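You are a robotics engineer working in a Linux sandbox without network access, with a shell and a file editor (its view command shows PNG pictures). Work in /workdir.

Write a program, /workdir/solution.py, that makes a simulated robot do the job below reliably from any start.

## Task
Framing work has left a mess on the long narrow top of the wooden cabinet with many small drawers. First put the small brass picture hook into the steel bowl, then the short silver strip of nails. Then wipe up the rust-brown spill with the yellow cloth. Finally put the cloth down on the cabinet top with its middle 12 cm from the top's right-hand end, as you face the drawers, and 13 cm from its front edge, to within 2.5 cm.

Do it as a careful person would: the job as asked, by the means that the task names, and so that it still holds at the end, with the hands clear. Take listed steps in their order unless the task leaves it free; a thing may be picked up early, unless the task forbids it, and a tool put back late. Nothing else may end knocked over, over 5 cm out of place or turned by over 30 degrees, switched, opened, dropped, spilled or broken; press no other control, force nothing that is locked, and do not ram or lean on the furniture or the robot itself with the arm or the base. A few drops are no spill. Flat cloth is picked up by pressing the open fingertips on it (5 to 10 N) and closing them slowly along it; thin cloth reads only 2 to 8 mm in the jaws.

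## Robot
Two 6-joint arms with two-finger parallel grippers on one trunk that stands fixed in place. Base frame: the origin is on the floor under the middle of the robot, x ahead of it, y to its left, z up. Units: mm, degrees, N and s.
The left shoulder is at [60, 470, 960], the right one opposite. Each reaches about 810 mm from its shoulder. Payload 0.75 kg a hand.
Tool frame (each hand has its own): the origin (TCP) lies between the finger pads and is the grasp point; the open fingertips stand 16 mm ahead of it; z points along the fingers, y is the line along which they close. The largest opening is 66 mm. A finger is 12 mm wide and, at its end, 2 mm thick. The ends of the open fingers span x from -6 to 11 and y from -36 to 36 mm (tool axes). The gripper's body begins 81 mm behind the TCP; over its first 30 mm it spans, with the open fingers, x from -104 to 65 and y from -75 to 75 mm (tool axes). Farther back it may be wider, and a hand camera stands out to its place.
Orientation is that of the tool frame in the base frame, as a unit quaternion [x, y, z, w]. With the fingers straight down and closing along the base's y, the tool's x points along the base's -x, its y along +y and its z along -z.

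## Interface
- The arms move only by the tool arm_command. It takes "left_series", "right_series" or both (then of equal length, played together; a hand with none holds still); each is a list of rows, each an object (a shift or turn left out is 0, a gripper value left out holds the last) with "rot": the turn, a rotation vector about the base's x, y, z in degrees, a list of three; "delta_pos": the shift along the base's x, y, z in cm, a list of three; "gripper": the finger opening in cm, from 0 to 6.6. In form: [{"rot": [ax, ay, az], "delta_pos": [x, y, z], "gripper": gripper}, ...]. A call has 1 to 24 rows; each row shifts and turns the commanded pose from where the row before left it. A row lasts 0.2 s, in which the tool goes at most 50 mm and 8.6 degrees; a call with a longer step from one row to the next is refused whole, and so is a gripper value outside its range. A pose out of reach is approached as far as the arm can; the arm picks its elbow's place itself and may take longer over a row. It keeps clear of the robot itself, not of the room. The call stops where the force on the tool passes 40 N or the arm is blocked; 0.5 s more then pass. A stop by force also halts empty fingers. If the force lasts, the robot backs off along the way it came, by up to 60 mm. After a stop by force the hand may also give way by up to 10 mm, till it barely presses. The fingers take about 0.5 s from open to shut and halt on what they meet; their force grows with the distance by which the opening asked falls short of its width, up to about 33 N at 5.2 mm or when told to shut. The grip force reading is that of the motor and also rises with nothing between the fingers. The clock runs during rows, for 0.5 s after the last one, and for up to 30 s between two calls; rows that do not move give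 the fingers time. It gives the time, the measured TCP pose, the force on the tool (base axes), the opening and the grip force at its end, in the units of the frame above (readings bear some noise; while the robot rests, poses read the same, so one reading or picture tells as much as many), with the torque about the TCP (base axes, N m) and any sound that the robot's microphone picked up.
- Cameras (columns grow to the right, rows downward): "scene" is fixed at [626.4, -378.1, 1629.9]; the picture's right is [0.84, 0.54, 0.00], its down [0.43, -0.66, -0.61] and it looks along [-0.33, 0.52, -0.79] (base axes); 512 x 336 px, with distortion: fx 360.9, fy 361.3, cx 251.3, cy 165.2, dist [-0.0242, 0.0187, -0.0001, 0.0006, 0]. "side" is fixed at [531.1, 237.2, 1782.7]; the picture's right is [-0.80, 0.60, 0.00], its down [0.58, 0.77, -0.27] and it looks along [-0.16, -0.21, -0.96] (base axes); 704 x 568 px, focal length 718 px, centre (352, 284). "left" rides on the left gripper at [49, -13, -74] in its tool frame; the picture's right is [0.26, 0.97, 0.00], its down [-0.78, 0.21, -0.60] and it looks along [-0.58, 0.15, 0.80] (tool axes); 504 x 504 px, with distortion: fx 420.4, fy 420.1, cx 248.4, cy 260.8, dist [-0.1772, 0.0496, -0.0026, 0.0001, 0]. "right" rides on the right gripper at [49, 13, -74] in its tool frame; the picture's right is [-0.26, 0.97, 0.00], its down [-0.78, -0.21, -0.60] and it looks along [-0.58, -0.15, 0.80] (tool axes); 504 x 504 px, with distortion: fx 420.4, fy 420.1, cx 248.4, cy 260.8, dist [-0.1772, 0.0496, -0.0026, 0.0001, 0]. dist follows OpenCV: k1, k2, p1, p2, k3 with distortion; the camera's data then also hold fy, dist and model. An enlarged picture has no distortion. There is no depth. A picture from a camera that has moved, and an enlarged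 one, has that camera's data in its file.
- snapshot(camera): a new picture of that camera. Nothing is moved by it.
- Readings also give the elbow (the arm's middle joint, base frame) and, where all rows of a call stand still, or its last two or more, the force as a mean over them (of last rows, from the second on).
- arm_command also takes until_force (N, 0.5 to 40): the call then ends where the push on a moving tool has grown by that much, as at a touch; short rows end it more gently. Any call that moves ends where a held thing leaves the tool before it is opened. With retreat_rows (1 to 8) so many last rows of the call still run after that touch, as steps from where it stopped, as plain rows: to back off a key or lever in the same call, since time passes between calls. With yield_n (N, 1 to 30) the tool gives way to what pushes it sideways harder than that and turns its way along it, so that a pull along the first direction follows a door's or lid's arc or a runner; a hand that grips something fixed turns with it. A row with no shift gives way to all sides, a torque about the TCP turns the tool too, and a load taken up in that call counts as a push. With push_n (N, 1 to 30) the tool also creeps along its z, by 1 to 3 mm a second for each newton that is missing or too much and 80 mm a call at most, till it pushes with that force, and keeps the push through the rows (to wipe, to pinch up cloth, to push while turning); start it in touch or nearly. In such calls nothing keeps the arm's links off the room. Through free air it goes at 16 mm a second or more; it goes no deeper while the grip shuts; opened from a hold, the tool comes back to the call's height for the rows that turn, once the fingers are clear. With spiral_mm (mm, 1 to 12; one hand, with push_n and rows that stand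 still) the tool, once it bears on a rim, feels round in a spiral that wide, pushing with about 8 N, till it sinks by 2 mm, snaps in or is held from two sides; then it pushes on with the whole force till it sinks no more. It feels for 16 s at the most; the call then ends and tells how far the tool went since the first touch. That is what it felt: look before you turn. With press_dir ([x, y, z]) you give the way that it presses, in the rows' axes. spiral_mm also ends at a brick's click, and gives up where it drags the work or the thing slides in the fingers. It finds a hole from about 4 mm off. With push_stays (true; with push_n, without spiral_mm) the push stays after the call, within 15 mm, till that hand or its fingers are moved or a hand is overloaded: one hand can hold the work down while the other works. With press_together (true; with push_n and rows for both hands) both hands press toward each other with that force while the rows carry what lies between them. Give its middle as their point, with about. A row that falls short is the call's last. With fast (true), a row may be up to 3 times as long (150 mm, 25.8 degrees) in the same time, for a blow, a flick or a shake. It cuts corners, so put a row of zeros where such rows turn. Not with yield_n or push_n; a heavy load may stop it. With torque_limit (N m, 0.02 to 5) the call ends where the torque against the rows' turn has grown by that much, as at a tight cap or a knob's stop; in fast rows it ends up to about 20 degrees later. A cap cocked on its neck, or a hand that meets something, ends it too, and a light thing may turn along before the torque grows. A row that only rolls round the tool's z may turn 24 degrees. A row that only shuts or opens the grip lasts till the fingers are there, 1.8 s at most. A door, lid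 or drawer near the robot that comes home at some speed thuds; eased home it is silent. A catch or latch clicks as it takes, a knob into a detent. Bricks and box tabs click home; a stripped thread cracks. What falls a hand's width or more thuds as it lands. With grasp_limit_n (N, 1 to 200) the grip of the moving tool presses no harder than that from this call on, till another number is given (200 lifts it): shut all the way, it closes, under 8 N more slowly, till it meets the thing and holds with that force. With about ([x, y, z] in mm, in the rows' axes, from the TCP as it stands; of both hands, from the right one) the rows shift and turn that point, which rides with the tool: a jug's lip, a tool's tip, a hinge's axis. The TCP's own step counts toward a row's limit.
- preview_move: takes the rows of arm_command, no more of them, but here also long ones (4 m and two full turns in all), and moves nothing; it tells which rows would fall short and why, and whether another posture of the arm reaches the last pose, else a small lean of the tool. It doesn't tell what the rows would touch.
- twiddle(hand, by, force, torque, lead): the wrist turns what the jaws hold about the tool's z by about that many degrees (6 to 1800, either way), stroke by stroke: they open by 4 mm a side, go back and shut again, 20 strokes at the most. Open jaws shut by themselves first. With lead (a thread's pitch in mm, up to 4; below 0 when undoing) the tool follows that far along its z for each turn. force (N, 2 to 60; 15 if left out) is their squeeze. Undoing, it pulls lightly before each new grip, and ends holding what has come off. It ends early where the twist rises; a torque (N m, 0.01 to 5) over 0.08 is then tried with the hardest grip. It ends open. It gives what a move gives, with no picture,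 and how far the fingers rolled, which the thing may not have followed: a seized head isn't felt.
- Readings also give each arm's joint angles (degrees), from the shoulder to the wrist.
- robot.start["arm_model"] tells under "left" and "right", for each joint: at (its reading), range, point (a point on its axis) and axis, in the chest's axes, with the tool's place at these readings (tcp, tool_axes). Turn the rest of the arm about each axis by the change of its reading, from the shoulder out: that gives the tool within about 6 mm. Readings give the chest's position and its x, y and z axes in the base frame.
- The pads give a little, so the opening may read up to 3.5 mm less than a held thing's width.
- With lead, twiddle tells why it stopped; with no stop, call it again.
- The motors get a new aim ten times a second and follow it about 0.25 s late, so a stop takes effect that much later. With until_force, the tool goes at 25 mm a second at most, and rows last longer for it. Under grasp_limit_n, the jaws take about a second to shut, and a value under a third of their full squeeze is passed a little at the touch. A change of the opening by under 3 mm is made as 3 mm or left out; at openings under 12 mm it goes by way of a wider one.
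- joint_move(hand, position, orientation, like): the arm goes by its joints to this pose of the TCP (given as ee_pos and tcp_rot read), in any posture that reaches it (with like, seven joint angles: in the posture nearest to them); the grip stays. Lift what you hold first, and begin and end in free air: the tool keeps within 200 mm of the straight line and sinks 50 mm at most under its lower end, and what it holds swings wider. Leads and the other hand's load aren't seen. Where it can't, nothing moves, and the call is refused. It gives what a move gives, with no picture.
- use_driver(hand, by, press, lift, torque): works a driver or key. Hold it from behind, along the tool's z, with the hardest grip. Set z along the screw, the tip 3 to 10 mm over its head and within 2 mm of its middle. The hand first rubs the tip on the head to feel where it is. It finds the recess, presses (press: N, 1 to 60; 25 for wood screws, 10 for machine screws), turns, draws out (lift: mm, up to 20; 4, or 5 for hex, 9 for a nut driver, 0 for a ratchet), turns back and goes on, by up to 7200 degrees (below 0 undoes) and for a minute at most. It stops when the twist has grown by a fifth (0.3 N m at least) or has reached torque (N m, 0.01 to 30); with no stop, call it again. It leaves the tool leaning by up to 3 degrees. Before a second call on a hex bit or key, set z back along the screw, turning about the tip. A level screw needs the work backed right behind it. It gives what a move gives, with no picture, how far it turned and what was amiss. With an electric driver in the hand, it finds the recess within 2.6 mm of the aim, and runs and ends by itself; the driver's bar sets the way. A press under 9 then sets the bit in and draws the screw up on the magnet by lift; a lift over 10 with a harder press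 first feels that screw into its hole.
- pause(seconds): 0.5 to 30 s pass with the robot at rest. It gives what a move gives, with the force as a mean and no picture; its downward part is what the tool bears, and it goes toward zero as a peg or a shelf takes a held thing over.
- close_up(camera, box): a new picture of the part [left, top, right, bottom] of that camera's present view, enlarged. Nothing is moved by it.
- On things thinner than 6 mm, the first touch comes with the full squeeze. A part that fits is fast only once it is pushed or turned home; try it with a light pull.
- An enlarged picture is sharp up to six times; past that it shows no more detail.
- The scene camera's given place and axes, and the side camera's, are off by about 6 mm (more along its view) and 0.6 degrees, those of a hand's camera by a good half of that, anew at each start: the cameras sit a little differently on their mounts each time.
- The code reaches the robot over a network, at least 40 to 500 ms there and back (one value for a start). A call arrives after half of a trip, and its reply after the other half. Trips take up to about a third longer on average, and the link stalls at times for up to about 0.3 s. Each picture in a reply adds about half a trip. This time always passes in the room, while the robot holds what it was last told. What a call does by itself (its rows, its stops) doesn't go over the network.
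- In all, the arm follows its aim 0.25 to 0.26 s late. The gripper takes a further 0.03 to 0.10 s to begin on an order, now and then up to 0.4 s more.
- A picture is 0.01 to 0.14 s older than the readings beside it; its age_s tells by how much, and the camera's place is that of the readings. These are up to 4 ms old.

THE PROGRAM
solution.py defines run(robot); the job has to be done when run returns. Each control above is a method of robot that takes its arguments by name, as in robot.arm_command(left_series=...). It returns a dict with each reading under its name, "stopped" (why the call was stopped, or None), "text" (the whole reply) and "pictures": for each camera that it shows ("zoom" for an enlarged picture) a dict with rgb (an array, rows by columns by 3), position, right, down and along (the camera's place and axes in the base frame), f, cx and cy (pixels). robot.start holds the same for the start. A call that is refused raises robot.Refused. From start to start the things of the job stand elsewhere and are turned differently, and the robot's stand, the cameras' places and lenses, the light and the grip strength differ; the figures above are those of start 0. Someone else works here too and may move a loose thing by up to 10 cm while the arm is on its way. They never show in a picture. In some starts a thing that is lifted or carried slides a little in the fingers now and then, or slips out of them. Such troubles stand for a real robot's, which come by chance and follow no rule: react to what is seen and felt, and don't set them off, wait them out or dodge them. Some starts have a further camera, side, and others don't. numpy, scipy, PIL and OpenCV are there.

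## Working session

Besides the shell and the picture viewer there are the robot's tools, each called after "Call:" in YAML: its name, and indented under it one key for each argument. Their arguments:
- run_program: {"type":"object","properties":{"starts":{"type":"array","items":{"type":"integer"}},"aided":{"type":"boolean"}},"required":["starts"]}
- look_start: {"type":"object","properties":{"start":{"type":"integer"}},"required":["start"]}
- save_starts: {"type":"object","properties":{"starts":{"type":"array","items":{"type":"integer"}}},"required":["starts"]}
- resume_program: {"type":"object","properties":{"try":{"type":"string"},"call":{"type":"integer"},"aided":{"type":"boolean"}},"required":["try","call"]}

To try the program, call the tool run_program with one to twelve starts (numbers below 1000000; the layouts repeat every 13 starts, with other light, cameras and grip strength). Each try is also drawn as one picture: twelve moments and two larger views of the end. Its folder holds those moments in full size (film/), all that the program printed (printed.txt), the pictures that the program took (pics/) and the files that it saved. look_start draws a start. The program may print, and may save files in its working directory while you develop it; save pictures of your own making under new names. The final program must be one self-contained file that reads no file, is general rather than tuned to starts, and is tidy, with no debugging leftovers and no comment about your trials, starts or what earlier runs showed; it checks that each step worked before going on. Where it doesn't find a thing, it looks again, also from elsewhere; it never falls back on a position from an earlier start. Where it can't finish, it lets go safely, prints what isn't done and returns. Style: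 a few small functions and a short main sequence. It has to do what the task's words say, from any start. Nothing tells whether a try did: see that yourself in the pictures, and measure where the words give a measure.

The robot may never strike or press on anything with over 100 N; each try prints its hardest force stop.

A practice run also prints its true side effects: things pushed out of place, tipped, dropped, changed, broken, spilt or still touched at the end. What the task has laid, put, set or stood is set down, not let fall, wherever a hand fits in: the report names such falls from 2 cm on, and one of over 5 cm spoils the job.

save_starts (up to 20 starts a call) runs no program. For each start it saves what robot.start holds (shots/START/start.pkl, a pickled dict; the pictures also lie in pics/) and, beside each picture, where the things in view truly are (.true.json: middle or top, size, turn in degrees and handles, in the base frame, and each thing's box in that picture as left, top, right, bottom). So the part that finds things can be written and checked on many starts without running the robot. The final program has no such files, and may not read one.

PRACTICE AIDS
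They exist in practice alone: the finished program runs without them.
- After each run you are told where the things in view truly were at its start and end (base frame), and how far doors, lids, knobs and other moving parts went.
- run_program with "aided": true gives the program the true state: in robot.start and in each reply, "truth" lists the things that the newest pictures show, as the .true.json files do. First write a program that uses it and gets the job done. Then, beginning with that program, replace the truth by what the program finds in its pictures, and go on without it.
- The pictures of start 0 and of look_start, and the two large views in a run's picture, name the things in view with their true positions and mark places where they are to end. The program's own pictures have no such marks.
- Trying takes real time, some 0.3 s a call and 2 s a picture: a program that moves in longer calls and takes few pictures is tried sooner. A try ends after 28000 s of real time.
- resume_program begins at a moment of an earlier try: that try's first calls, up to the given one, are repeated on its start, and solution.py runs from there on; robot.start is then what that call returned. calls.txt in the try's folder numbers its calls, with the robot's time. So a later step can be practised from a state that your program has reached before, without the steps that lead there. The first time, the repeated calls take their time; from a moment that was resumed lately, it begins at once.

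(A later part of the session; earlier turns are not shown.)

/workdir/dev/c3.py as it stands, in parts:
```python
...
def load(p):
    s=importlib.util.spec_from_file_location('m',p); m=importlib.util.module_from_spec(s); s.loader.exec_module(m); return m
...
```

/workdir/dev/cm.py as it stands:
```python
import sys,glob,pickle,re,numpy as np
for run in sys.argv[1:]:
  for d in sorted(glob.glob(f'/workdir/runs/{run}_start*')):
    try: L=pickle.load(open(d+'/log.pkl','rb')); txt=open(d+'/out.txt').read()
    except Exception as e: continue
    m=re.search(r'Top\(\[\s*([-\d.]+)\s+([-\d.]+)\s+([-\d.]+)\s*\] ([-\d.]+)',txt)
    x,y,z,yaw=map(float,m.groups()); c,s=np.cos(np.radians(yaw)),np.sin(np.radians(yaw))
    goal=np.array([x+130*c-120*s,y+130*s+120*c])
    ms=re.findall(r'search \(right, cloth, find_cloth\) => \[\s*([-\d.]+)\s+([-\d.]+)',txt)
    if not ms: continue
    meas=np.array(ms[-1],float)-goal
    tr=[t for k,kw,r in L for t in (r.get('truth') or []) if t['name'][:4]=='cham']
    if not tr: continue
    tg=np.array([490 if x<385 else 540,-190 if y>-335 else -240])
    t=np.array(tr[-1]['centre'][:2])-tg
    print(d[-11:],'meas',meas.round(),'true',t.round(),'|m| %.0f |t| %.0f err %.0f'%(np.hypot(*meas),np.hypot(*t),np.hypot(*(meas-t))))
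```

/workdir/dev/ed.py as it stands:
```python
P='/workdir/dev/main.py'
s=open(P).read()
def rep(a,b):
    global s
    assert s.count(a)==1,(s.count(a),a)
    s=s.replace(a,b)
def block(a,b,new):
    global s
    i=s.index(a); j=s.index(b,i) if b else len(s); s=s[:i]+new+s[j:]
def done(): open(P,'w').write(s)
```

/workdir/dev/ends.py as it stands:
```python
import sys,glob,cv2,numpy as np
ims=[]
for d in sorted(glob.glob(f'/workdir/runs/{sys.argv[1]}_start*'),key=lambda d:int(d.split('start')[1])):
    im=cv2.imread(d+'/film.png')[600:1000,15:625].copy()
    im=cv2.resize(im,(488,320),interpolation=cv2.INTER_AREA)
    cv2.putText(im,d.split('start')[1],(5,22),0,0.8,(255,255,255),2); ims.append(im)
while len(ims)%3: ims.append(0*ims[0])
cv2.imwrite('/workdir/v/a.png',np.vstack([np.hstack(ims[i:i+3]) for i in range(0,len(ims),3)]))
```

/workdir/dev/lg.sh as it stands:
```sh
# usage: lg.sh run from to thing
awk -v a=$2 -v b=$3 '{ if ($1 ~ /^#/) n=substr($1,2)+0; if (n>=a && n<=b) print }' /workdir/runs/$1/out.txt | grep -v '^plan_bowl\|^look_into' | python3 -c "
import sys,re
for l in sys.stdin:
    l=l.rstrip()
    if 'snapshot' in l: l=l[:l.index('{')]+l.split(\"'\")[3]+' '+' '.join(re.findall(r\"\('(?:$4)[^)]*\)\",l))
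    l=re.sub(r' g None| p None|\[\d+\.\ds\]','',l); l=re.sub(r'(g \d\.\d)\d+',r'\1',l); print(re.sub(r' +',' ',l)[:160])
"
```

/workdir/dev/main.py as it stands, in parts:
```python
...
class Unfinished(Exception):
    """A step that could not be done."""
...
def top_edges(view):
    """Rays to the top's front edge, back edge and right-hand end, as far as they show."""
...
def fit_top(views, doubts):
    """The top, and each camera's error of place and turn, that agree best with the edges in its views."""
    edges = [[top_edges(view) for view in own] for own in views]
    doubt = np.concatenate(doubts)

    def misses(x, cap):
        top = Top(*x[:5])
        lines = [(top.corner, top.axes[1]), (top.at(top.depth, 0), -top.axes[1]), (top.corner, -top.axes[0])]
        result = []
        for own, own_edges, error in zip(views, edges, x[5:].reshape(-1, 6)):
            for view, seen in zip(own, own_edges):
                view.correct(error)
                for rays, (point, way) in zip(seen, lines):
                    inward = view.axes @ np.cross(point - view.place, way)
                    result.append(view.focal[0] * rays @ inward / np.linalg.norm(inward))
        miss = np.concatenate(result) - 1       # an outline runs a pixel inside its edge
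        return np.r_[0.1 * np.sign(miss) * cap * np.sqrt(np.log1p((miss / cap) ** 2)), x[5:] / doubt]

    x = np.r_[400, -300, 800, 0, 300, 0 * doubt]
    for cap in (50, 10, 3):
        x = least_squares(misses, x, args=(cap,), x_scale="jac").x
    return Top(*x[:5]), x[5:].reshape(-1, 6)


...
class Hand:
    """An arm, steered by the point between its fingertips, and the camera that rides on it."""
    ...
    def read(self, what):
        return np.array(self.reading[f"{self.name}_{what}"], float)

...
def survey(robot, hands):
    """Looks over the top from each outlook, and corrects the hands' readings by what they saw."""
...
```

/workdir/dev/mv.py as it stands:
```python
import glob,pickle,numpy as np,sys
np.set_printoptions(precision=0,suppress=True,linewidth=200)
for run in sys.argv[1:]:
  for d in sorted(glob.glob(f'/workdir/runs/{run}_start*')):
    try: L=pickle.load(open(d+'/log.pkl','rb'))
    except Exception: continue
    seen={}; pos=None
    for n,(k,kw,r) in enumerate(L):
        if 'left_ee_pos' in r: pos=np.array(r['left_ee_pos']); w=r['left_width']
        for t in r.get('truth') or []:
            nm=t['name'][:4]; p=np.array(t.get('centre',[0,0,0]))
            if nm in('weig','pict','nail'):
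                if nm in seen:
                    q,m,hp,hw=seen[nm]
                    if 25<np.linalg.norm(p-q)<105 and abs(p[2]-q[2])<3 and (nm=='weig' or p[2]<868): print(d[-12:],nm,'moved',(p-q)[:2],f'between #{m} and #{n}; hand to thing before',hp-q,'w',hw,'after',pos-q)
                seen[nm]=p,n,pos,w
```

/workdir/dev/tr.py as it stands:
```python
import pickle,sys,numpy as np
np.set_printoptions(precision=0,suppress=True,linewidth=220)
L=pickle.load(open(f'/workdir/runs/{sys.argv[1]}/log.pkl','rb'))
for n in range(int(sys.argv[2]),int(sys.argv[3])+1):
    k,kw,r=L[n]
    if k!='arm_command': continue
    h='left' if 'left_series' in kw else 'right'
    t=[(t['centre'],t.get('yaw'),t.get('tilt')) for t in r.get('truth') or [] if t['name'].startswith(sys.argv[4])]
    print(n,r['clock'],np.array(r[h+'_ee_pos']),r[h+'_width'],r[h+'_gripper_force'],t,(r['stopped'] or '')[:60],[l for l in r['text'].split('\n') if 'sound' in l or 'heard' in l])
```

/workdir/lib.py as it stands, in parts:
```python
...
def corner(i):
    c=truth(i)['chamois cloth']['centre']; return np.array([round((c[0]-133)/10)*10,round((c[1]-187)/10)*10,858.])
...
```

```bash
cd /workdir; python3 dev/sm.py 033 | grep top; python3 dev/cm.py 033 | awk '{print $1,$(NF-4),$(NF-2),$NF}'; grep -H "bowl_has.*True" runs/033_*/out.txt; python3 dev/mv.py 033; grep "left the tool" runs/033_*/out.txt | cut -c1-150; python3 dev/ends.py 033
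```

```text
300(1) top[ 4. -1.  8.] 0.8 259.3 stops 0 |B .16x .46 .47 .50 .49 .50 |H .78 .75 .86 |N .85 .66 .81 .82 |in .70 .73 |pinch 1 wipes 1 cloth [6. 4.]
312(0) top[2. 2. 1.] 0.4 258.6 stops 0 |B .39 .51 .60 .51 .61 |H .85 .82 .84 |N .82 .71 .68 |in .82 .82 |pinch 1 wipes 1 cloth [ 7. -4.]
313(1) top[-0. -2.  6.] 0.7 256.6 stops 0 |B .16x .39 .49 .52 .51 .55 |H .79 .79 .89 |N .85 .67 .07x .26x .00x .08x .85 .65 .83 |in .72 .85 |pinch 1 wipes 1 cloth [ 1. 10.]
314(2) top[-2.  1.  1.] 0.5 258.2 stops 2 |B .19x .79 .56 .78 .51 .82 .57 .76 |H .85 .88 .79 |N .89 .78 .63 .00x .13x .88 .80 .65 |in .76 .16x .84 |pinch 1 wipes 1 cloth [-4. -6.]
315(3) top[ 1. -2. -3.] -0.1 268.8 stops 0 |B .30 .56 .72 .44 .68 |H .86 .88 .75 |N .89 .89 .79 .80 |in .85 .77 |pinch 1 wipes 1 cloth [ 7. -5.]
316(4) top[ 2. -0. 15.] 0.4 253.8 stops 0 |B .72 .61 .79 .60 .81 |H .83 .83 .85 |N .84 .74 .62 |in .70 .84 |pinch 1 wipes 1 cloth [2. 2.]
317(5) top[-7. -2. -4.] -0.9 260.5 stops 0 |B .33 .48 .45 .40 .47 |H .88 .82 .77 |N .92 .75 .48 |in .86 .73 |pinch 1 wipes 1 cloth [ 6. -6.]
318(6) top[-4. -5.  3.] -0.3 258.9 stops 0 |B .28x .61 .57 .57 .47 .63 |H .84 .86 .87 |N .00x .00x .32x .91 .84 .76 |in .82 .73 |pinch 1 wipes 1 cloth [ 4. -5.]
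319(7) top[-5.  2.  1.] -1.1 262.7 stops 0 |B .78 .57 .79 .61 .76 |H .85 .89 .82 |N .00x .00x .02x .91 .64 .62 |in .84 .76 |pinch 1 wipes 1 cloth [  2. -10.]
320(8) top[-6. -2. -4.] -0.1 257.7 stops 0 |B .17x .69 .54 .78 .56 .77 |H .93 .80 .69 |N .88 .86 .87 |in .76 .80 |pinch 1 wipes 1 cloth [ 4. -1.]
321(9) top[ 0. -1. -1.] 0.1 259.5 stops 0 |B .39 .50 .45 .48 .41 |H .85 .90 .87 |N .89 .82 .78 |in .84 .76 |pinch 1 wipes 1 cloth [1. 9.]
322(10) top[-3.  4. -5.] -0.3 264.3 stops 0 |B .72 .56 .72 .52 .72 |H .87 .87 .84 |N .88 .92 .80 |in .85 .76 |pinch 1 wipes 1 cloth [ 3. -3.]
33_start300 8 10 3
33_start312 9 6 6
33_start313 9 6 4
33_start314 8 7 5
33_start315 9 2 9
33_start316 3 9 8
33_start317 6 2 7
33_start318 6 3 3
33_start319 8 4 4
33_start320 3 3 2
33_start321 9 8 2
33_start322 3 3 6
033_start313 nail moved [ 23. -15.] between #65 and #66; hand to thing before [18. 19. 55.] w 28.5 after [ 9. 19. 39.]
033_start313 nail moved [ 24. -16.] between #66 and #67; hand to thing before [-14.  34.  39.] w 28.5 after [-14.  34.  33.]
runs/033_start314/out.txt:  #76 t117.7 l n3 d [ 0.   0.  74.5] g None p None -> [455.4  12.9 890.7] [ 1.4 -1.9 23.8] F [  9 -15   4] w 0.0 stopped in 
```

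```bash
cd /workdir; sh dev/lg.sh 033_start300 40 125 'nail' | cut -c1-150 | grep -v snapshot | head -120
```

```text
 #40 t52.0 l n6 d [0 0 0] g 0.0 -> [471.3 123.1 853.7] [-39.8 -0.4 10.8] F [ 5 -7 9] w 12.9
 #41 t53.4 l n1 d [0 0 0] -> [471.5 123.3 853.7] [-39.8 -0.3 10.9] F [ 5 -7 10] w 13.7
 #42 t54.5 l n2 d [ 0. 0. 47.7] -> [470.6 128.9 873.3] [-39.6 -0.1 8.1] F [-1 0 -7] w 13.7
 #43 t55.5 l n1 d [ 0. 0. 28.1] -> [471.7 128.9 901.7] [-39.6 -0.1 8.1] F [-1 0 -7] w 13.7
pick_up (left, pictu, ([477.3 126.1 866.4], 140.78)) => True 
 #44 t56.7 l n3 d [ 0. 0. 64.7] -> [474.3 127.1 967.4] [-39.7 0.1 8.1] F [ 0 0 -7] w 13.7
 #45 t58.6 l n6 d [ 54.2 163.6 9. ] -> [529.5 288.2 983.6] [-21.3 -0. 8.2] F [21 -8 5] w 13.7
0.47 find_bowl (View) => [565.2 277.3 866.4] 
 #47 t60.5 l n2 d [ 43.1 -0.9 -17.2] -> [569.7 291. 979.5] [-20.3 0. 10. ] F [-23 8 -7] w 13.7
 #48 t61.5 l n2 d [ 3.4 -3.8 -43.1] -> [573.8 289.1 942.4] [-20.6 -0.1 8.8] F [4 0 6] w 13.7
bowl_has_moved (View) => False 
 #50 t63.5 l n4 d [ -1.1 -1.8 -54. ] -> [573. 288.2 887. ] [-21. -0.2 8.1] F [ 4 -1 5] w 13.7
 #51 t65.7 l n8 d [0 0 0] p 4 -> [572.9 287.5 863.6] [-21. -0.2 8.1] F [ 3 -1 5] w 13.7
 #52 t68.0 l n8 d [0 0 0] p 4 -> [573.5 287.3 861.6] [-21.1 -0.1 8.4] F [ 7 -3 10] w 13.7
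 #53 t70.2 l n8 d [0 0 0] p 4 -> [573.7 287.3 861.5] [-21.2 -0.1 8.5] F [3 0 8] w 13.7
 #54 t71.7 l n3 d [0 0 0] g 2.3 -> [574. 287.6 861.9] [-21.2 0.1 8.6] F [-8 3 6] w 22.3
set_in_bowl (left, pictu) => True 
 #55 t73.2 l n4 d [ 0. 0. 104.5] -> [571.4 288.4 936.5] [-21.3 0. 5.3] F [ 0 1 -6] w 23.2
 #56 t74.0 l n1 d [ 0. 0. 29.9] -> [573.8 287.1 970. ] [-21.2 -0.1 5.8] F [-4 1 -7] w 23.2
 #57 t75.5 l n3 d [0 0 0] g 6.6 -> [572.5 286.1 972.2] [-21.2 -0.3 5.6] F [-6 2 -8] w 66.0
 #58 t76.7 l n2 d [-40. 3.6 4.2] -> [533.4 291.9 977.2] [-21.2 -0. 5.6] F [20 -8 4] w 66.0
0.50 find_bowl (View) => [566.3 274.3 866.4] 
0.70 lies_in_bowl (View, pictu) => True 
put_in_bowl (left, pictu) => None 
 #60 t81.4 l n11 d [-214.1 -181.7 112.8] -> [ 320.1 108.9 1108.3] [-14.7 0.8 10.2] F [-10 17 -13] w 66.0
0.85 find_small (View, strip) => ([431.2 57.5 866.4], 70.78) 
plan_grip (left, strip, ([431.2 57.5 866.4], 70.78)) => (28.63, [-98. -4. 25.]) 
 #62 t86.5 l n13 d [ 115.6 -35. -142.7] -> [429.6 69.4 964. ] [-97.7 -4.9 24.9] F [-19 14 -7] w 66.0
 #63 t87.8 l n3 d [ 3.1 0. -62.6] -> [433.4 68.4 906.1] [-98.3 -4. 25.2] F [ 2 -2 5] w 66.0
 #64 t90.8 l n3 d [0 0 0] g 2.8 -> [433.2 68.9 902.9] [-98.5 -4.1 25.2] F [-9 7 0] w 30.0
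0.66 find_small (View, strip) => ([427. 72.4 866.4], 70.78) 
 #66 t93.4 l n1 d [-7. -2.8 -5.6] -> [427.5 68.3 890.8] [-98. -4.4 24.9] F [10 -6 2] w 30.0
 #67 t94.3 l n1 d [-1.3 -2.1 -5.5] -> [427. 66.3 886.9] [-97.7 -4.1 24.9] F [ 9 -6 2] w 30.0
 #68 t96.6 l n8 d [0 0 0] p 5 -> [427.4 65.9 869.2] [-97.9 -3.5 25.4] F [ 4 -2 6] w 30.0
 #69 t98.9 l n8 d [0 0 0] p 5 -> [428.2 65.7 853.5] [-97.7 -3.4 25.5] F [ 7 -5 15] w 29.1
 #70 t101.1 l n8 d [0 0 0] p 5 -> [427.9 65.7 853.4] [-97.7 -3.4 25.5] F [ 4 -2 9] w 29.4
0.81 find_small (View, strip) => ([424.2 60.4 866.4], 70.78) 
 #72 t103.9 l n2 d [ 0. 0. 47.9] -> [424.4 68.3 873.3] [-98. -5.7 24.2] F [ 0 1 -8] w 30.0
 #73 t104.8 l n1 d [ 0. 0. 28.1] -> [424.7 67.4 902.7] [-98. -5.7 24.2] F [ 0 0 -6] w 30.0
 #74 t105.6 l n1 d [ -1.6 -13.1 -5.5] -> [423.3 55.3 904.1] [-98. -3.8 25.1] F [-3 3 -4] w 30.0
 #75 t106.5 l n1 d [ 0.2 -1.3 -18.9] -> [426.7 51.2 899. ] [-97.7 -2.3 25.8] F [ 7 -5 5] w 30.0
 #76 t108.8 l n8 d [0 0 0] p 5 -> [426.6 50.6 879.3] [-97.6 -1.7 26.1] F [ 4 -2 6] w 30.0
 #77 t111.1 l n8 d [0 0 0] p 5 -> [426.4 50.6 854.9] [-97.6 -1.8 26.2] F [ 4 -1 5] w 30.0
 #78 t113.5 l n8 d [0 0 0] p 5 -> [426.3 50.9 852.4] [-97.5 -1.8 26.2] F [-1 2 8] w 29.2
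 #79 t115.8 l n8 d [0 0 0] p 5 -> [426.2 50.9 852.5] [-97.5 -1.8 26.4] F [ 2 0 10] w 29.5
0.82 find_small (View, strip) => ([425.2 60.4 866.4], 70.78) 
straddle (left, strip, ([427. 72.4 866.4], 70.78), [-98. -4. 25.]) => True 
 #81 t119.8 l n6 d [0 0 0] g 0.0 -> [427.6 50.5 852.1] [-97.7 -1.5 26.4] F [-6 6 4] w 10.9
 #82 t121.2 l n1 d [0 0 0] -> [427.3 50.4 852.1] [-97.6 -1.7 26.2] F [-6 7 5] w 11.5
 #83 t122.2 l n2 d [ 0. 0. 49.3] -> [423. 54. 871.8] [-98.1 -4.1 24.7] F [ 0 0 -7] w 11.5
 #84 t123.1 l n1 d [ 0. 0. 29.6] -> [423.9 51.9 902. ] [-98.1 -4.2 24.8] F [ 0 0 -7] w 11.5
pick_up (left, strip, ([431.2 57.5 866.4], 70.78)) => True 
 #85 t124.4 l n3 d [ 0. 0. 64.4] -> [426. 49.1 966.3] [-98.1 -4.2 24.8] F [ 0 1 -7] w 11.5
 #86 t127.4 l n12 d [104.4 233.8 10.8] -> [531.8 284.9 994.3] [-22.1 2.6 12.5] F [-13 5 -7] w 11.5
0.49 find_bowl (View) => [564.3 275.3 866.4] 
 #88 t129.3 l n2 d [ 33.7 -20.1 -28. ] -> [564. 267. 970.9] [-20.8 0.3 12.2] F [-20 9 -7] w 11.5
 #89 t130.4 l n2 d [ 1.2 -2.7 -34.6] -> [566.9 264.8 941.2] [-20.8 0. 12.5] F [ 2 -1 5] w 11.5
bowl_has_moved (View) => False 
 #91 t132.2 l n4 d [ -1.7 -0.6 -52.9] -> [564.5 265.4 888.5] [-20.8 -0.2 12. ] F [ 3 -1 5] w 11.5
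 #92 t134.5 l n8 d [0 0 0] p 4 -> [564.5 265.3 874.9] [-20.8 -0.2 12. ] F [ 4 -1 6] w 11.5
 #93 t136.7 l n8 d [0 0 0] p 4 -> [564.8 265.1 866.9] [-20.7 -0.2 12.1] F [ 3 -1 7] w 11.5
 #94 t139.0 l n8 d [0 0 0] p 4 -> [565.6 265. 865.2] [-20.7 -0.1 12.5] F [ 7 -2 9] w 11.5
 #95 t141.3 l n8 d [0 0 0] p 4 -> [565.8 265.1 865. ] [-20.8 -0.1 12.5] F [0 0 8] w 11.5
 #96 t142.8 l n3 d [0 0 0] g 2.1 -> [565.1 265.5 860.7] [-20.7 -0.2 12.1] F [12 -5 10] w 20.2
set_in_bowl (left, strip) => True 
 #97 t144.3 l n4 d [ 0. 0. 105.6] -> [563.7 266.1 941.6] [-21.4 0. 9.5] F [-1 0 -6] w 20.6
 #98 t145.2 l n1 d [ 0. 0. 24.8] -> [565.1 265.3 966.9] [-21.4 -0.1 9.6] F [-2 1 -7] w 20.6
 #99 t146.7 l n3 d [0 0 0] g 6.6 -> [565.2 264.7 968.7] [-21.3 -0.2 9.7] F [ 4 -1 -4] w 65.5
 #100 t147.7 l n2 d [-33.6 23.1 7.7] -> [531.9 285.6 980.7] [-21.3 -0.2 10.2] F [ 19 -10 5] w 65.5
0.50 find_bowl (View) => [548.3 268.1 866.4] 
0.73 lies_in_bowl (View, strip) => True 
put_in_bowl (left, strip) => None 
 #102 t152.3 l n10 d [-211.4 -175.9 109.3] -> [ 321.1 112.7 1105.5] [-14.8 0.7 9.6] F [ -9 16 -13] w 65.5
0.00 find_spill (View) => arr(2032, 3) mean [575.9 77.6 866.4] 
search (left, spill, find_spill) => arr(2032, 3) mean [575.9 77.6 866.4] 
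0.94 find_cloth (View) => [ 542.7 -122.6 866.4] 
 #105 t156.8 r n10 d [ 220.8 78.4 -160.1] -> [ 536.1 -124.9 955.6] [46.9 0.7 38.6] F [-14 -8 0] w 66.0
 #106 t157.9 r n2 d [ 6.3 2.2 -54.5] -> [ 548.3 -118. 909.5] [46.9 0.1 41.2] F [3 2 6] w 66.0
 #107 t158.8 r n1 d [ -5.5 -4.4 -26.9] -> [ 542.5 -122.9 882.9] [46.9 -0.1 40.2] F [4 0 5] w 66.0
 #108 t161.0 r n8 d [0 0 0] p 6 -> [ 545. -122.4 873.1] [46.9 -0.7 40.9] F [ 0 -1 11] w 65.8
 #109 t163.3 r n8 d [0 0 0] p 6 -> [ 545. -122.4 872.9] [46.9 -0.7 40.9] F [ 0 -1 11] w 65.8
 #110 t164.9 r n5 d [ 0.8 -0.7 -0.2] p 7 -> [ 546.3 -123.8 875.3] [46.6 4.8 41.6] F [-9 -5 12] w 65.8
 #111 t166.6 r n5 d [-0.4 0.7 -0.2] p 7 -> [ 547. -125.3 878.2] [46.8 11.1 41. ] F [-10 -7 10] w 66.0
 #112 t168.2 r n5 d [-2.5 3.3 0.2] p 7 -> [ 547.2 -121. 876.4] [47.1 7.7 40.8] F [ 9 1 11] w 66.0
 #113 t169.9 r n5 d [-2.8 -1. 0.2] p 7 -> [ 545.2 -120. 874.2] [47.4 2.7 41.2] F [14 5 10] w 66.0
 #114 t171.6 r n5 d [-0.7 -1.9 0.2] p 7 -> [ 544. -119.7 873. ] [47.1 -0.3 41.1] F [13 6 10] w 66.0
 #115 t173.2 r n5 d [ 0.4 -2.1 0.1] p 7 -> [ 542.6 -119.4 874. ] [45.1 -2.7 41.3] F [ 7 2 11] w 66.0
 #116 t174.8 r n5 d [ 2. -2.5 0.1] p 7 -> [ 542.9 -118.6 878.2] [47. -8.6 41. ] F [ 8 7 12] w 66.0
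 #117 t176.5 r n5 d [ 1.6 -3.4 -0. ] p 7 -> [ 544.8 -121.6 880.3] [ 46.8 -12.8 41.1] F [ 6 10 10] w 66.0
 #118 t178.4 r n6 d [ 1.9 -2.4 -0. ] p 7 -> [ 544.4 -132.2 872.5] [48.1 -1. 39.8] F [-7 -4 12] w 65.8
 #119 t180.1 r n5 d [ 0.4 9.6 -0.3] p 7 -> [ 547.3 -127.2 873.3] [47.1 0. 40.4] F [-10 -9 8] w 66.0
 #120 t184.5 r n14 d [0 0 0] g 0.0 p 6 -> [ 547.3 -124.2 872.8] [46.5 0.3 40.5] F [-6 -4 8] w 0.0
 #121 t187.2 r n8 d [0 0 0] g 6.6 p 4 -> [ 543.1 -118.5 873.7] [47.6 0.4 40.6] F [-1 0 9] w 65.7
 #122 t188.6 r n4 d [ 0. 0. 92.6] -> [ 539. -124.7 927. ] [47. 1.5 36.8] F [-2 0 -9] w 66.0
 #123 t189.7 r n2 d [ 0. 0. 39.4] -> [ 542.5 -123.1 967.3] [46.7 1.5 36.7] F [-1 -1 -9] w 66.0
 #124 t192.5 r n11 d [-222. -80.7 206.4] -> [ 326.2 -205.6 1186.6] [20.7 -1.9 17.2] F [ 0 0 -10] w 66.0
0.96 find_cloth (View) => [ 540.3 -121.4 866.4] 
```

```bash
cd /workdir; sh dev/lg.sh 033_start314 62 84 'nail' | cut -c1-170; python3 dev/tr.py 033_start314 68 80 nail | cut -c1-150
```

```text
 #62 t92.5 l n8 d [ 122.4 -97.3 -136.9] -> [440.6 12.5 957.2] [ 0.8 -2.9 24.7] F [-14 23 -7] w 66.0
 #63 t94.0 l n3 d [ 4.1 0.2 -63.4] -> [446.2 9.4 898.4] [ 1.3 -4.8 25.6] F [ 2 -6 5] w 66.0
 #64 t97.3 l n3 d [0 0 0] g 2.8 -> [446.7 11.1 894.1] [ 1.3 -4.7 25.4] F [ 4 -8 6] w 29.9
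 #65 snapshot left ('nail ', [460.0, 9.0, 863.0], -180.0, 0)
0.78 find_small (View, strip) => ([448.8 9.5 858.8], 0.47) 
 #66 t100.1 l n1 d [ 8.5 -1.3 -4.3] -> [453.6 10.9 889.6] [ 0.7 -3.9 24.9] F [-16 22 -3] w 27.0
 #67 t101.0 l n1 d [ 1.5 -0.9 -11.8] -> [455.3 9.2 880.8] [ 1.1 -4.1 25. ] F [-1 2 5] w 27.0
 #68 t103.3 l n8 d [0 0 0] p 5 -> [456.5 7.7 858.2] [ 1. -4.4 25.1] F [ 3 -5 6] w 27.0
 #69 t105.7 l n8 d [0 0 0] p 5 -> [456.9 7.4 854.6] [ 0.9 -4.4 25.6] F [-1 -1 9] w 27.5
 #70 t108.0 l n8 d [0 0 0] p 5 -> [456.9 7.5 854.6] [ 0.9 -4.4 25.6] F [ 1 -4 9] w 27.4
 #71 snapshot left ('nail ', [460.0, 9.0, 863.0], -180.0, 0)
0.63 find_small (View, strip) => ([461.8 9.7 858.8], 0.47) 
straddle (left, strip, ([448.8 9.5 858.8], 0.47), [ 0.9 -4. 25. ]) => True 
 #72 t112.3 l n6 d [0 0 0] g 0.0 -> [458. 8.7 854.2] [ 1.1 -4.5 25.7] F [ 5 -7 8] w 11.1
 #73 t113.8 l n1 d [0 0 0] -> [458. 8.5 854.2] [ 1. -4.5 25.6] F [-8 11 4] w 11.6
 #74 t115.4 l n2 d [ 0. 0. 39.5] -> [455.4 12.8 867.8] [ 1.3 -2.6 24.2] F [-5 9 -8] w 11.6
 #75 t116.4 l n1 d [ 0. 0. 25.9] -> [455.2 13. 884.2] [ 1.2 -1.9 23.8] F [-1 1 -8] w 12.1
pick_up (left, strip, ([456.8 12.6 858.8], 0.47)) => True 
 #76 t117.7 l n3 d [ 0. 0. 74.5] -> [455.4 12.9 890.7] [ 1.4 -1.9 23.8] F [ 9 -15 4] w 0.0 stopped in row 1 (left hand): the held thing left the tool; the comma
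 #77 t119.0 l n3 d [ 0. 0. 68.] -> [456.1 11.7 959.3] [ 1.4 -2.2 23.9] F [-15 21 -8] w 0.0
 #78 t121.9 l n11 d [-63.7 313.7 9.6] -> [392.2 322. 972.7] [-23.4 -0.8 11.5] F [15 -7 0] w 0.0
 #79 snapshot left ('nail ', [460.0, 9.0, 863.0], 177.0, 0)
0.51 find_bowl (View) => [420.3 313.3 858.8] 
 #80 t125.1 l n3 d [0 0 0] g 2.1 -> [391.7 323.6 972.3] [-23.2 -0.7 11.4] F [-1 1 -1] w 20.7
set_in_bowl (left, strip) => False 
 #81 t126.6 l n3 d [0 0 0] g 6.6 -> [391.6 323.6 972.3] [-23.2 -0.7 11.4] F [1 0 1] w 65.8
 #82 t127.5 l n1 d [-3.5 3.5 -3.5] -> [387.1 327.6 969.3] [-23.8 -0.3 10.9] F [15 -7 3] w 65.8
 #83 snapshot left ('nail ', [460.0, 9.0, 863.0], 177.0, 0)
0.82 find_bowl (View) => [419.3 313.3 858.8] 
0.16 lies_in_bowl (View, strip) => False 
 #84 t130.9 l n3 d [0 0 0] g 6.6 -> [386.6 328.1 969.1] [-23.8 -0.3 10.9] F [12 -5 1] w 65.8
68 103.3 [455.   9. 880.] 27.0 0.0 [([460.0, 9.0, 863.0], -180.0, 0)]  []
69 105.7 [455.   9. 877.] 27.5 1.4 [([460.0, 9.0, 863.0], -180.0, 0)]  []
70 108.0 [455.   9. 877.] 27.4 0.6 [([460.0, 9.0, 863.0], -180.0, 0)]  []
72 112.3 [456.  10. 876.] 11.1 28.0 [([460.0, 8.0, 863.0], -179.0, 3)]  []
73 113.8 [456.  10. 876.] 11.6 7.3 [([460.0, 8.0, 863.0], -179.0, 3)]  []
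74 115.4 [454.  14. 890.] 11.6 5.5 [([458.0, 12.0, 877.0], -179.0, 2)]  []
75 116.4 [454.  14. 906.] 12.1 0.0 [([456.0, 11.0, 867.0], -178.0, 37)]  []
76 117.7 [454.  14. 913.] 0.0 3.4 [([460.0, 9.0, 863.0], 177.0, 0)] stopped in row 1 (left hand): the held thing left the tool;  []
77 119.0 [455.  12. 982.] 0.0 3.5 [([460.0, 9.0, 863.0], 177.0, 0)]  []
78 121.9 [394. 322. 995.] 0.0 2.8 [([460.0, 9.0, 863.0], 177.0, 0)]  []
80 125.1 [394. 324. 995.] 20.7 0.1 [([460.0, 9.0, 863.0], 177.0, 0)]  []
```

View /workdir/v/a.png

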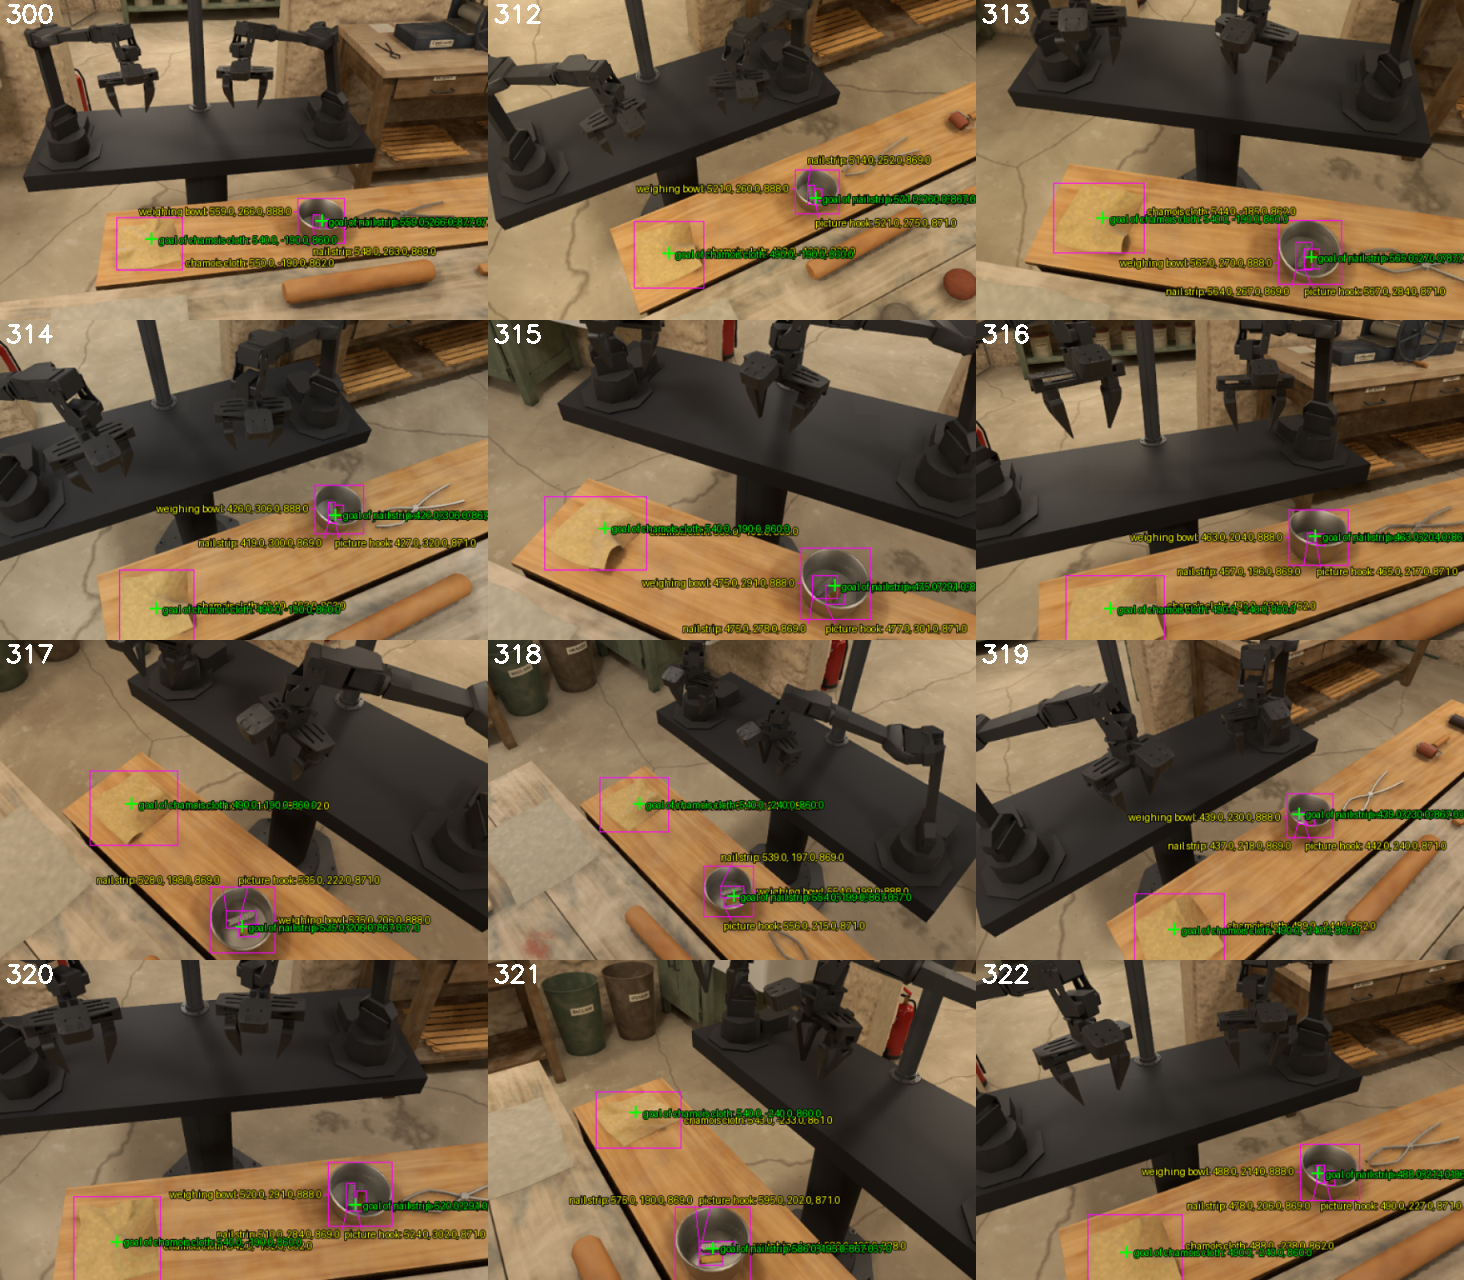

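```bash
cd /workdir; cat > dev/t20.py <<'E'
import sys,glob,pickle,numpy as np
sys.path.insert(0,'/workdir/dev')
import main as M
class Replay:
    def __init__(s,L): s.L=L; s.start=L[0][2]; s.i=0
    def __getattr__(s,k):
        def g(**kw):
            s.i+=1; assert s.L[s.i][0]==k; return s.L[s.i][2]
        return g
orig=M.top_edges
for f in sorted(sum([glob.glob(f'/workdir/runs/{r}_*/log.pkl') for r in sys.argv[1:]],[])):
    C=[]
    def te(v):
        r=orig(v); C.append([len(x) for x in r]); return r
    M.top_edges=te
    R=Replay(pickle.load(open(f,'rb')))
    top=M.survey(R,[M.Hand(R,'right'),M.Hand(R,'left')])
    print(f.split('/')[-2],np.sum(C,0),len(C),top.corner.round(1))
E
python3 dev/t20.py 033 029 027
```

```text
027_start105 [3702 3220 1171] 10 [ 410.1 -308.9  868.1]
027_start118 [3558 3277 1079] 10 [ 412.  -308.5  866.2]
027_start200 [3315 3344 1442] 10 [ 353.  -314.5  856. ]
027_start201 [4039 3129  883] 10 [ 411.  -362.   859.8]
027_start202 [3652 3716 1203] 10 [ 353.2 -357.5  853.7]
027_start203 [3877 3201 1085] 10 [ 405.7 -311.5  854.4]
027_start204 [4200 3295  822] 10 [ 405.4 -362.4  856.9]
027_start205 [3718 3524  925] 10 [ 362.1 -355.9  852.3]
027_start206 [3882 3743  988] 10 [ 363.5 -358.7  867. ]
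027_start207 [3586 3389 1067] 10 [ 357.1 -359.2  854.9]
027_start208 [3175 3108 1192] 10 [ 359.1 -314.   861.8]
027_start209 [3818 3383 1102] 10 [ 410.6 -313.9  867. ]
029_start202 [3642 3749 1255] 10 [ 353.  -358.6  853.1]
029_start300 [3562 3155 1148] 10 [ 414.2 -310.8  865.4]
029_start301 [3371 3185 1115] 10 [ 360.4 -310.6  853.2]
029_start302 [3740 3104 1321] 10 [ 411.2 -308.3  856.3]
029_start303 [3396 3398 1109] 10 [ 362.4 -357.6  869.3]
029_start304 [3272 3049 1392] 10 [ 355.5 -312.7  854.9]
029_start305 [4155 3177  771] 10 [ 406.8 -361.7  859.8]
029_start307 [3721 3604 1072] 10 [ 406.  -310.1  856.5]
029_start308 [4071 3362  842] 10 [ 410.3 -359.4  857.3]
029_start309 [3369 3531 1017] 10 [ 360.4 -360.3  852.8]
029_start310 [3602 3468 1144] 10 [ 364.8 -361.   862.3]
029_start311 [3572 3604 1057] 10 [ 357.5 -360.4  857.3]
033_start300 [3583 3100 1140] 10 [ 414.2 -310.8  866.4]
033_start312 [3264 3344 1211] 10 [ 362.1 -308.   859.4]
033_start313 [3913 3596 1126] 10 [ 409.6 -311.7  864.1]
033_start314 [3364 2996 1024] 10 [ 358.4 -309.2  858.8]
033_start315 [3753 3349 1358] 10 [ 411.3 -311.8  855.1]
033_start316 [3735 3814 1211] 10 [ 362.  -360.3  872.7]
033_start317 [3215 3203 1272] 10 [ 353.2 -312.   853.8]
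033_start318 [3905 2913  833] 10 [ 406.3 -365.   860.6]
033_start319 [3655 3557  939] 10 [ 354.7 -357.7  859.4]
033_start320 [4037 3479 1098] 10 [ 403.9 -312.2  854.4]
033_start321 [4130 3244  866] 10 [ 410.1 -361.1  857.3]
033_start322 [3348 3543  983] 10 [ 357.  -356.4  852.8]
```

```bash
cd /workdir; python3 - <<'E'
exec(open('/workdir/dev/ed.py').read())
rep("""    edges = [[top_edges(view) for view in own] for own in views]
""","""    edges = [[top_edges(view) for view in own] for own in views]
    if any(sum(map(len, edge)) < 100 for edge in zip(*chain(*edges))):
        raise Unfinished("the top's edges are nowhere to be seen")
""")
done()
E
python3 dev/t20.py 033 | head -3; cp dev/main.py solution.py; python3 -m pyflakes solution.py 2>&1 | head; python3 -c "
import ast;s=open('solution.py').read();ast.parse(s);print(len(s.splitlines()),max(map(len,s.splitlines())))"; grep -n "open(\|pickle\|truth\|print" solution.py; md5sum solution.py
```

```text
033_start300 [3583 3100 1140] 10 [ 414.2 -310.8  866.4]
033_start312 [3264 3344 1211] 10 [ 362.1 -308.   859.4]
033_start313 [3913 3596 1126] 10 [ 409.6 -311.7  864.1]
python3.13: No module named pyflakes
728 115
723:        print("All done.")
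725:        print(f"Stopped: {trouble}. Not done:", "; ".join(name for name, _ in steps))
64b1e9ececb81386a93c8106d61b24df  solution.py
```

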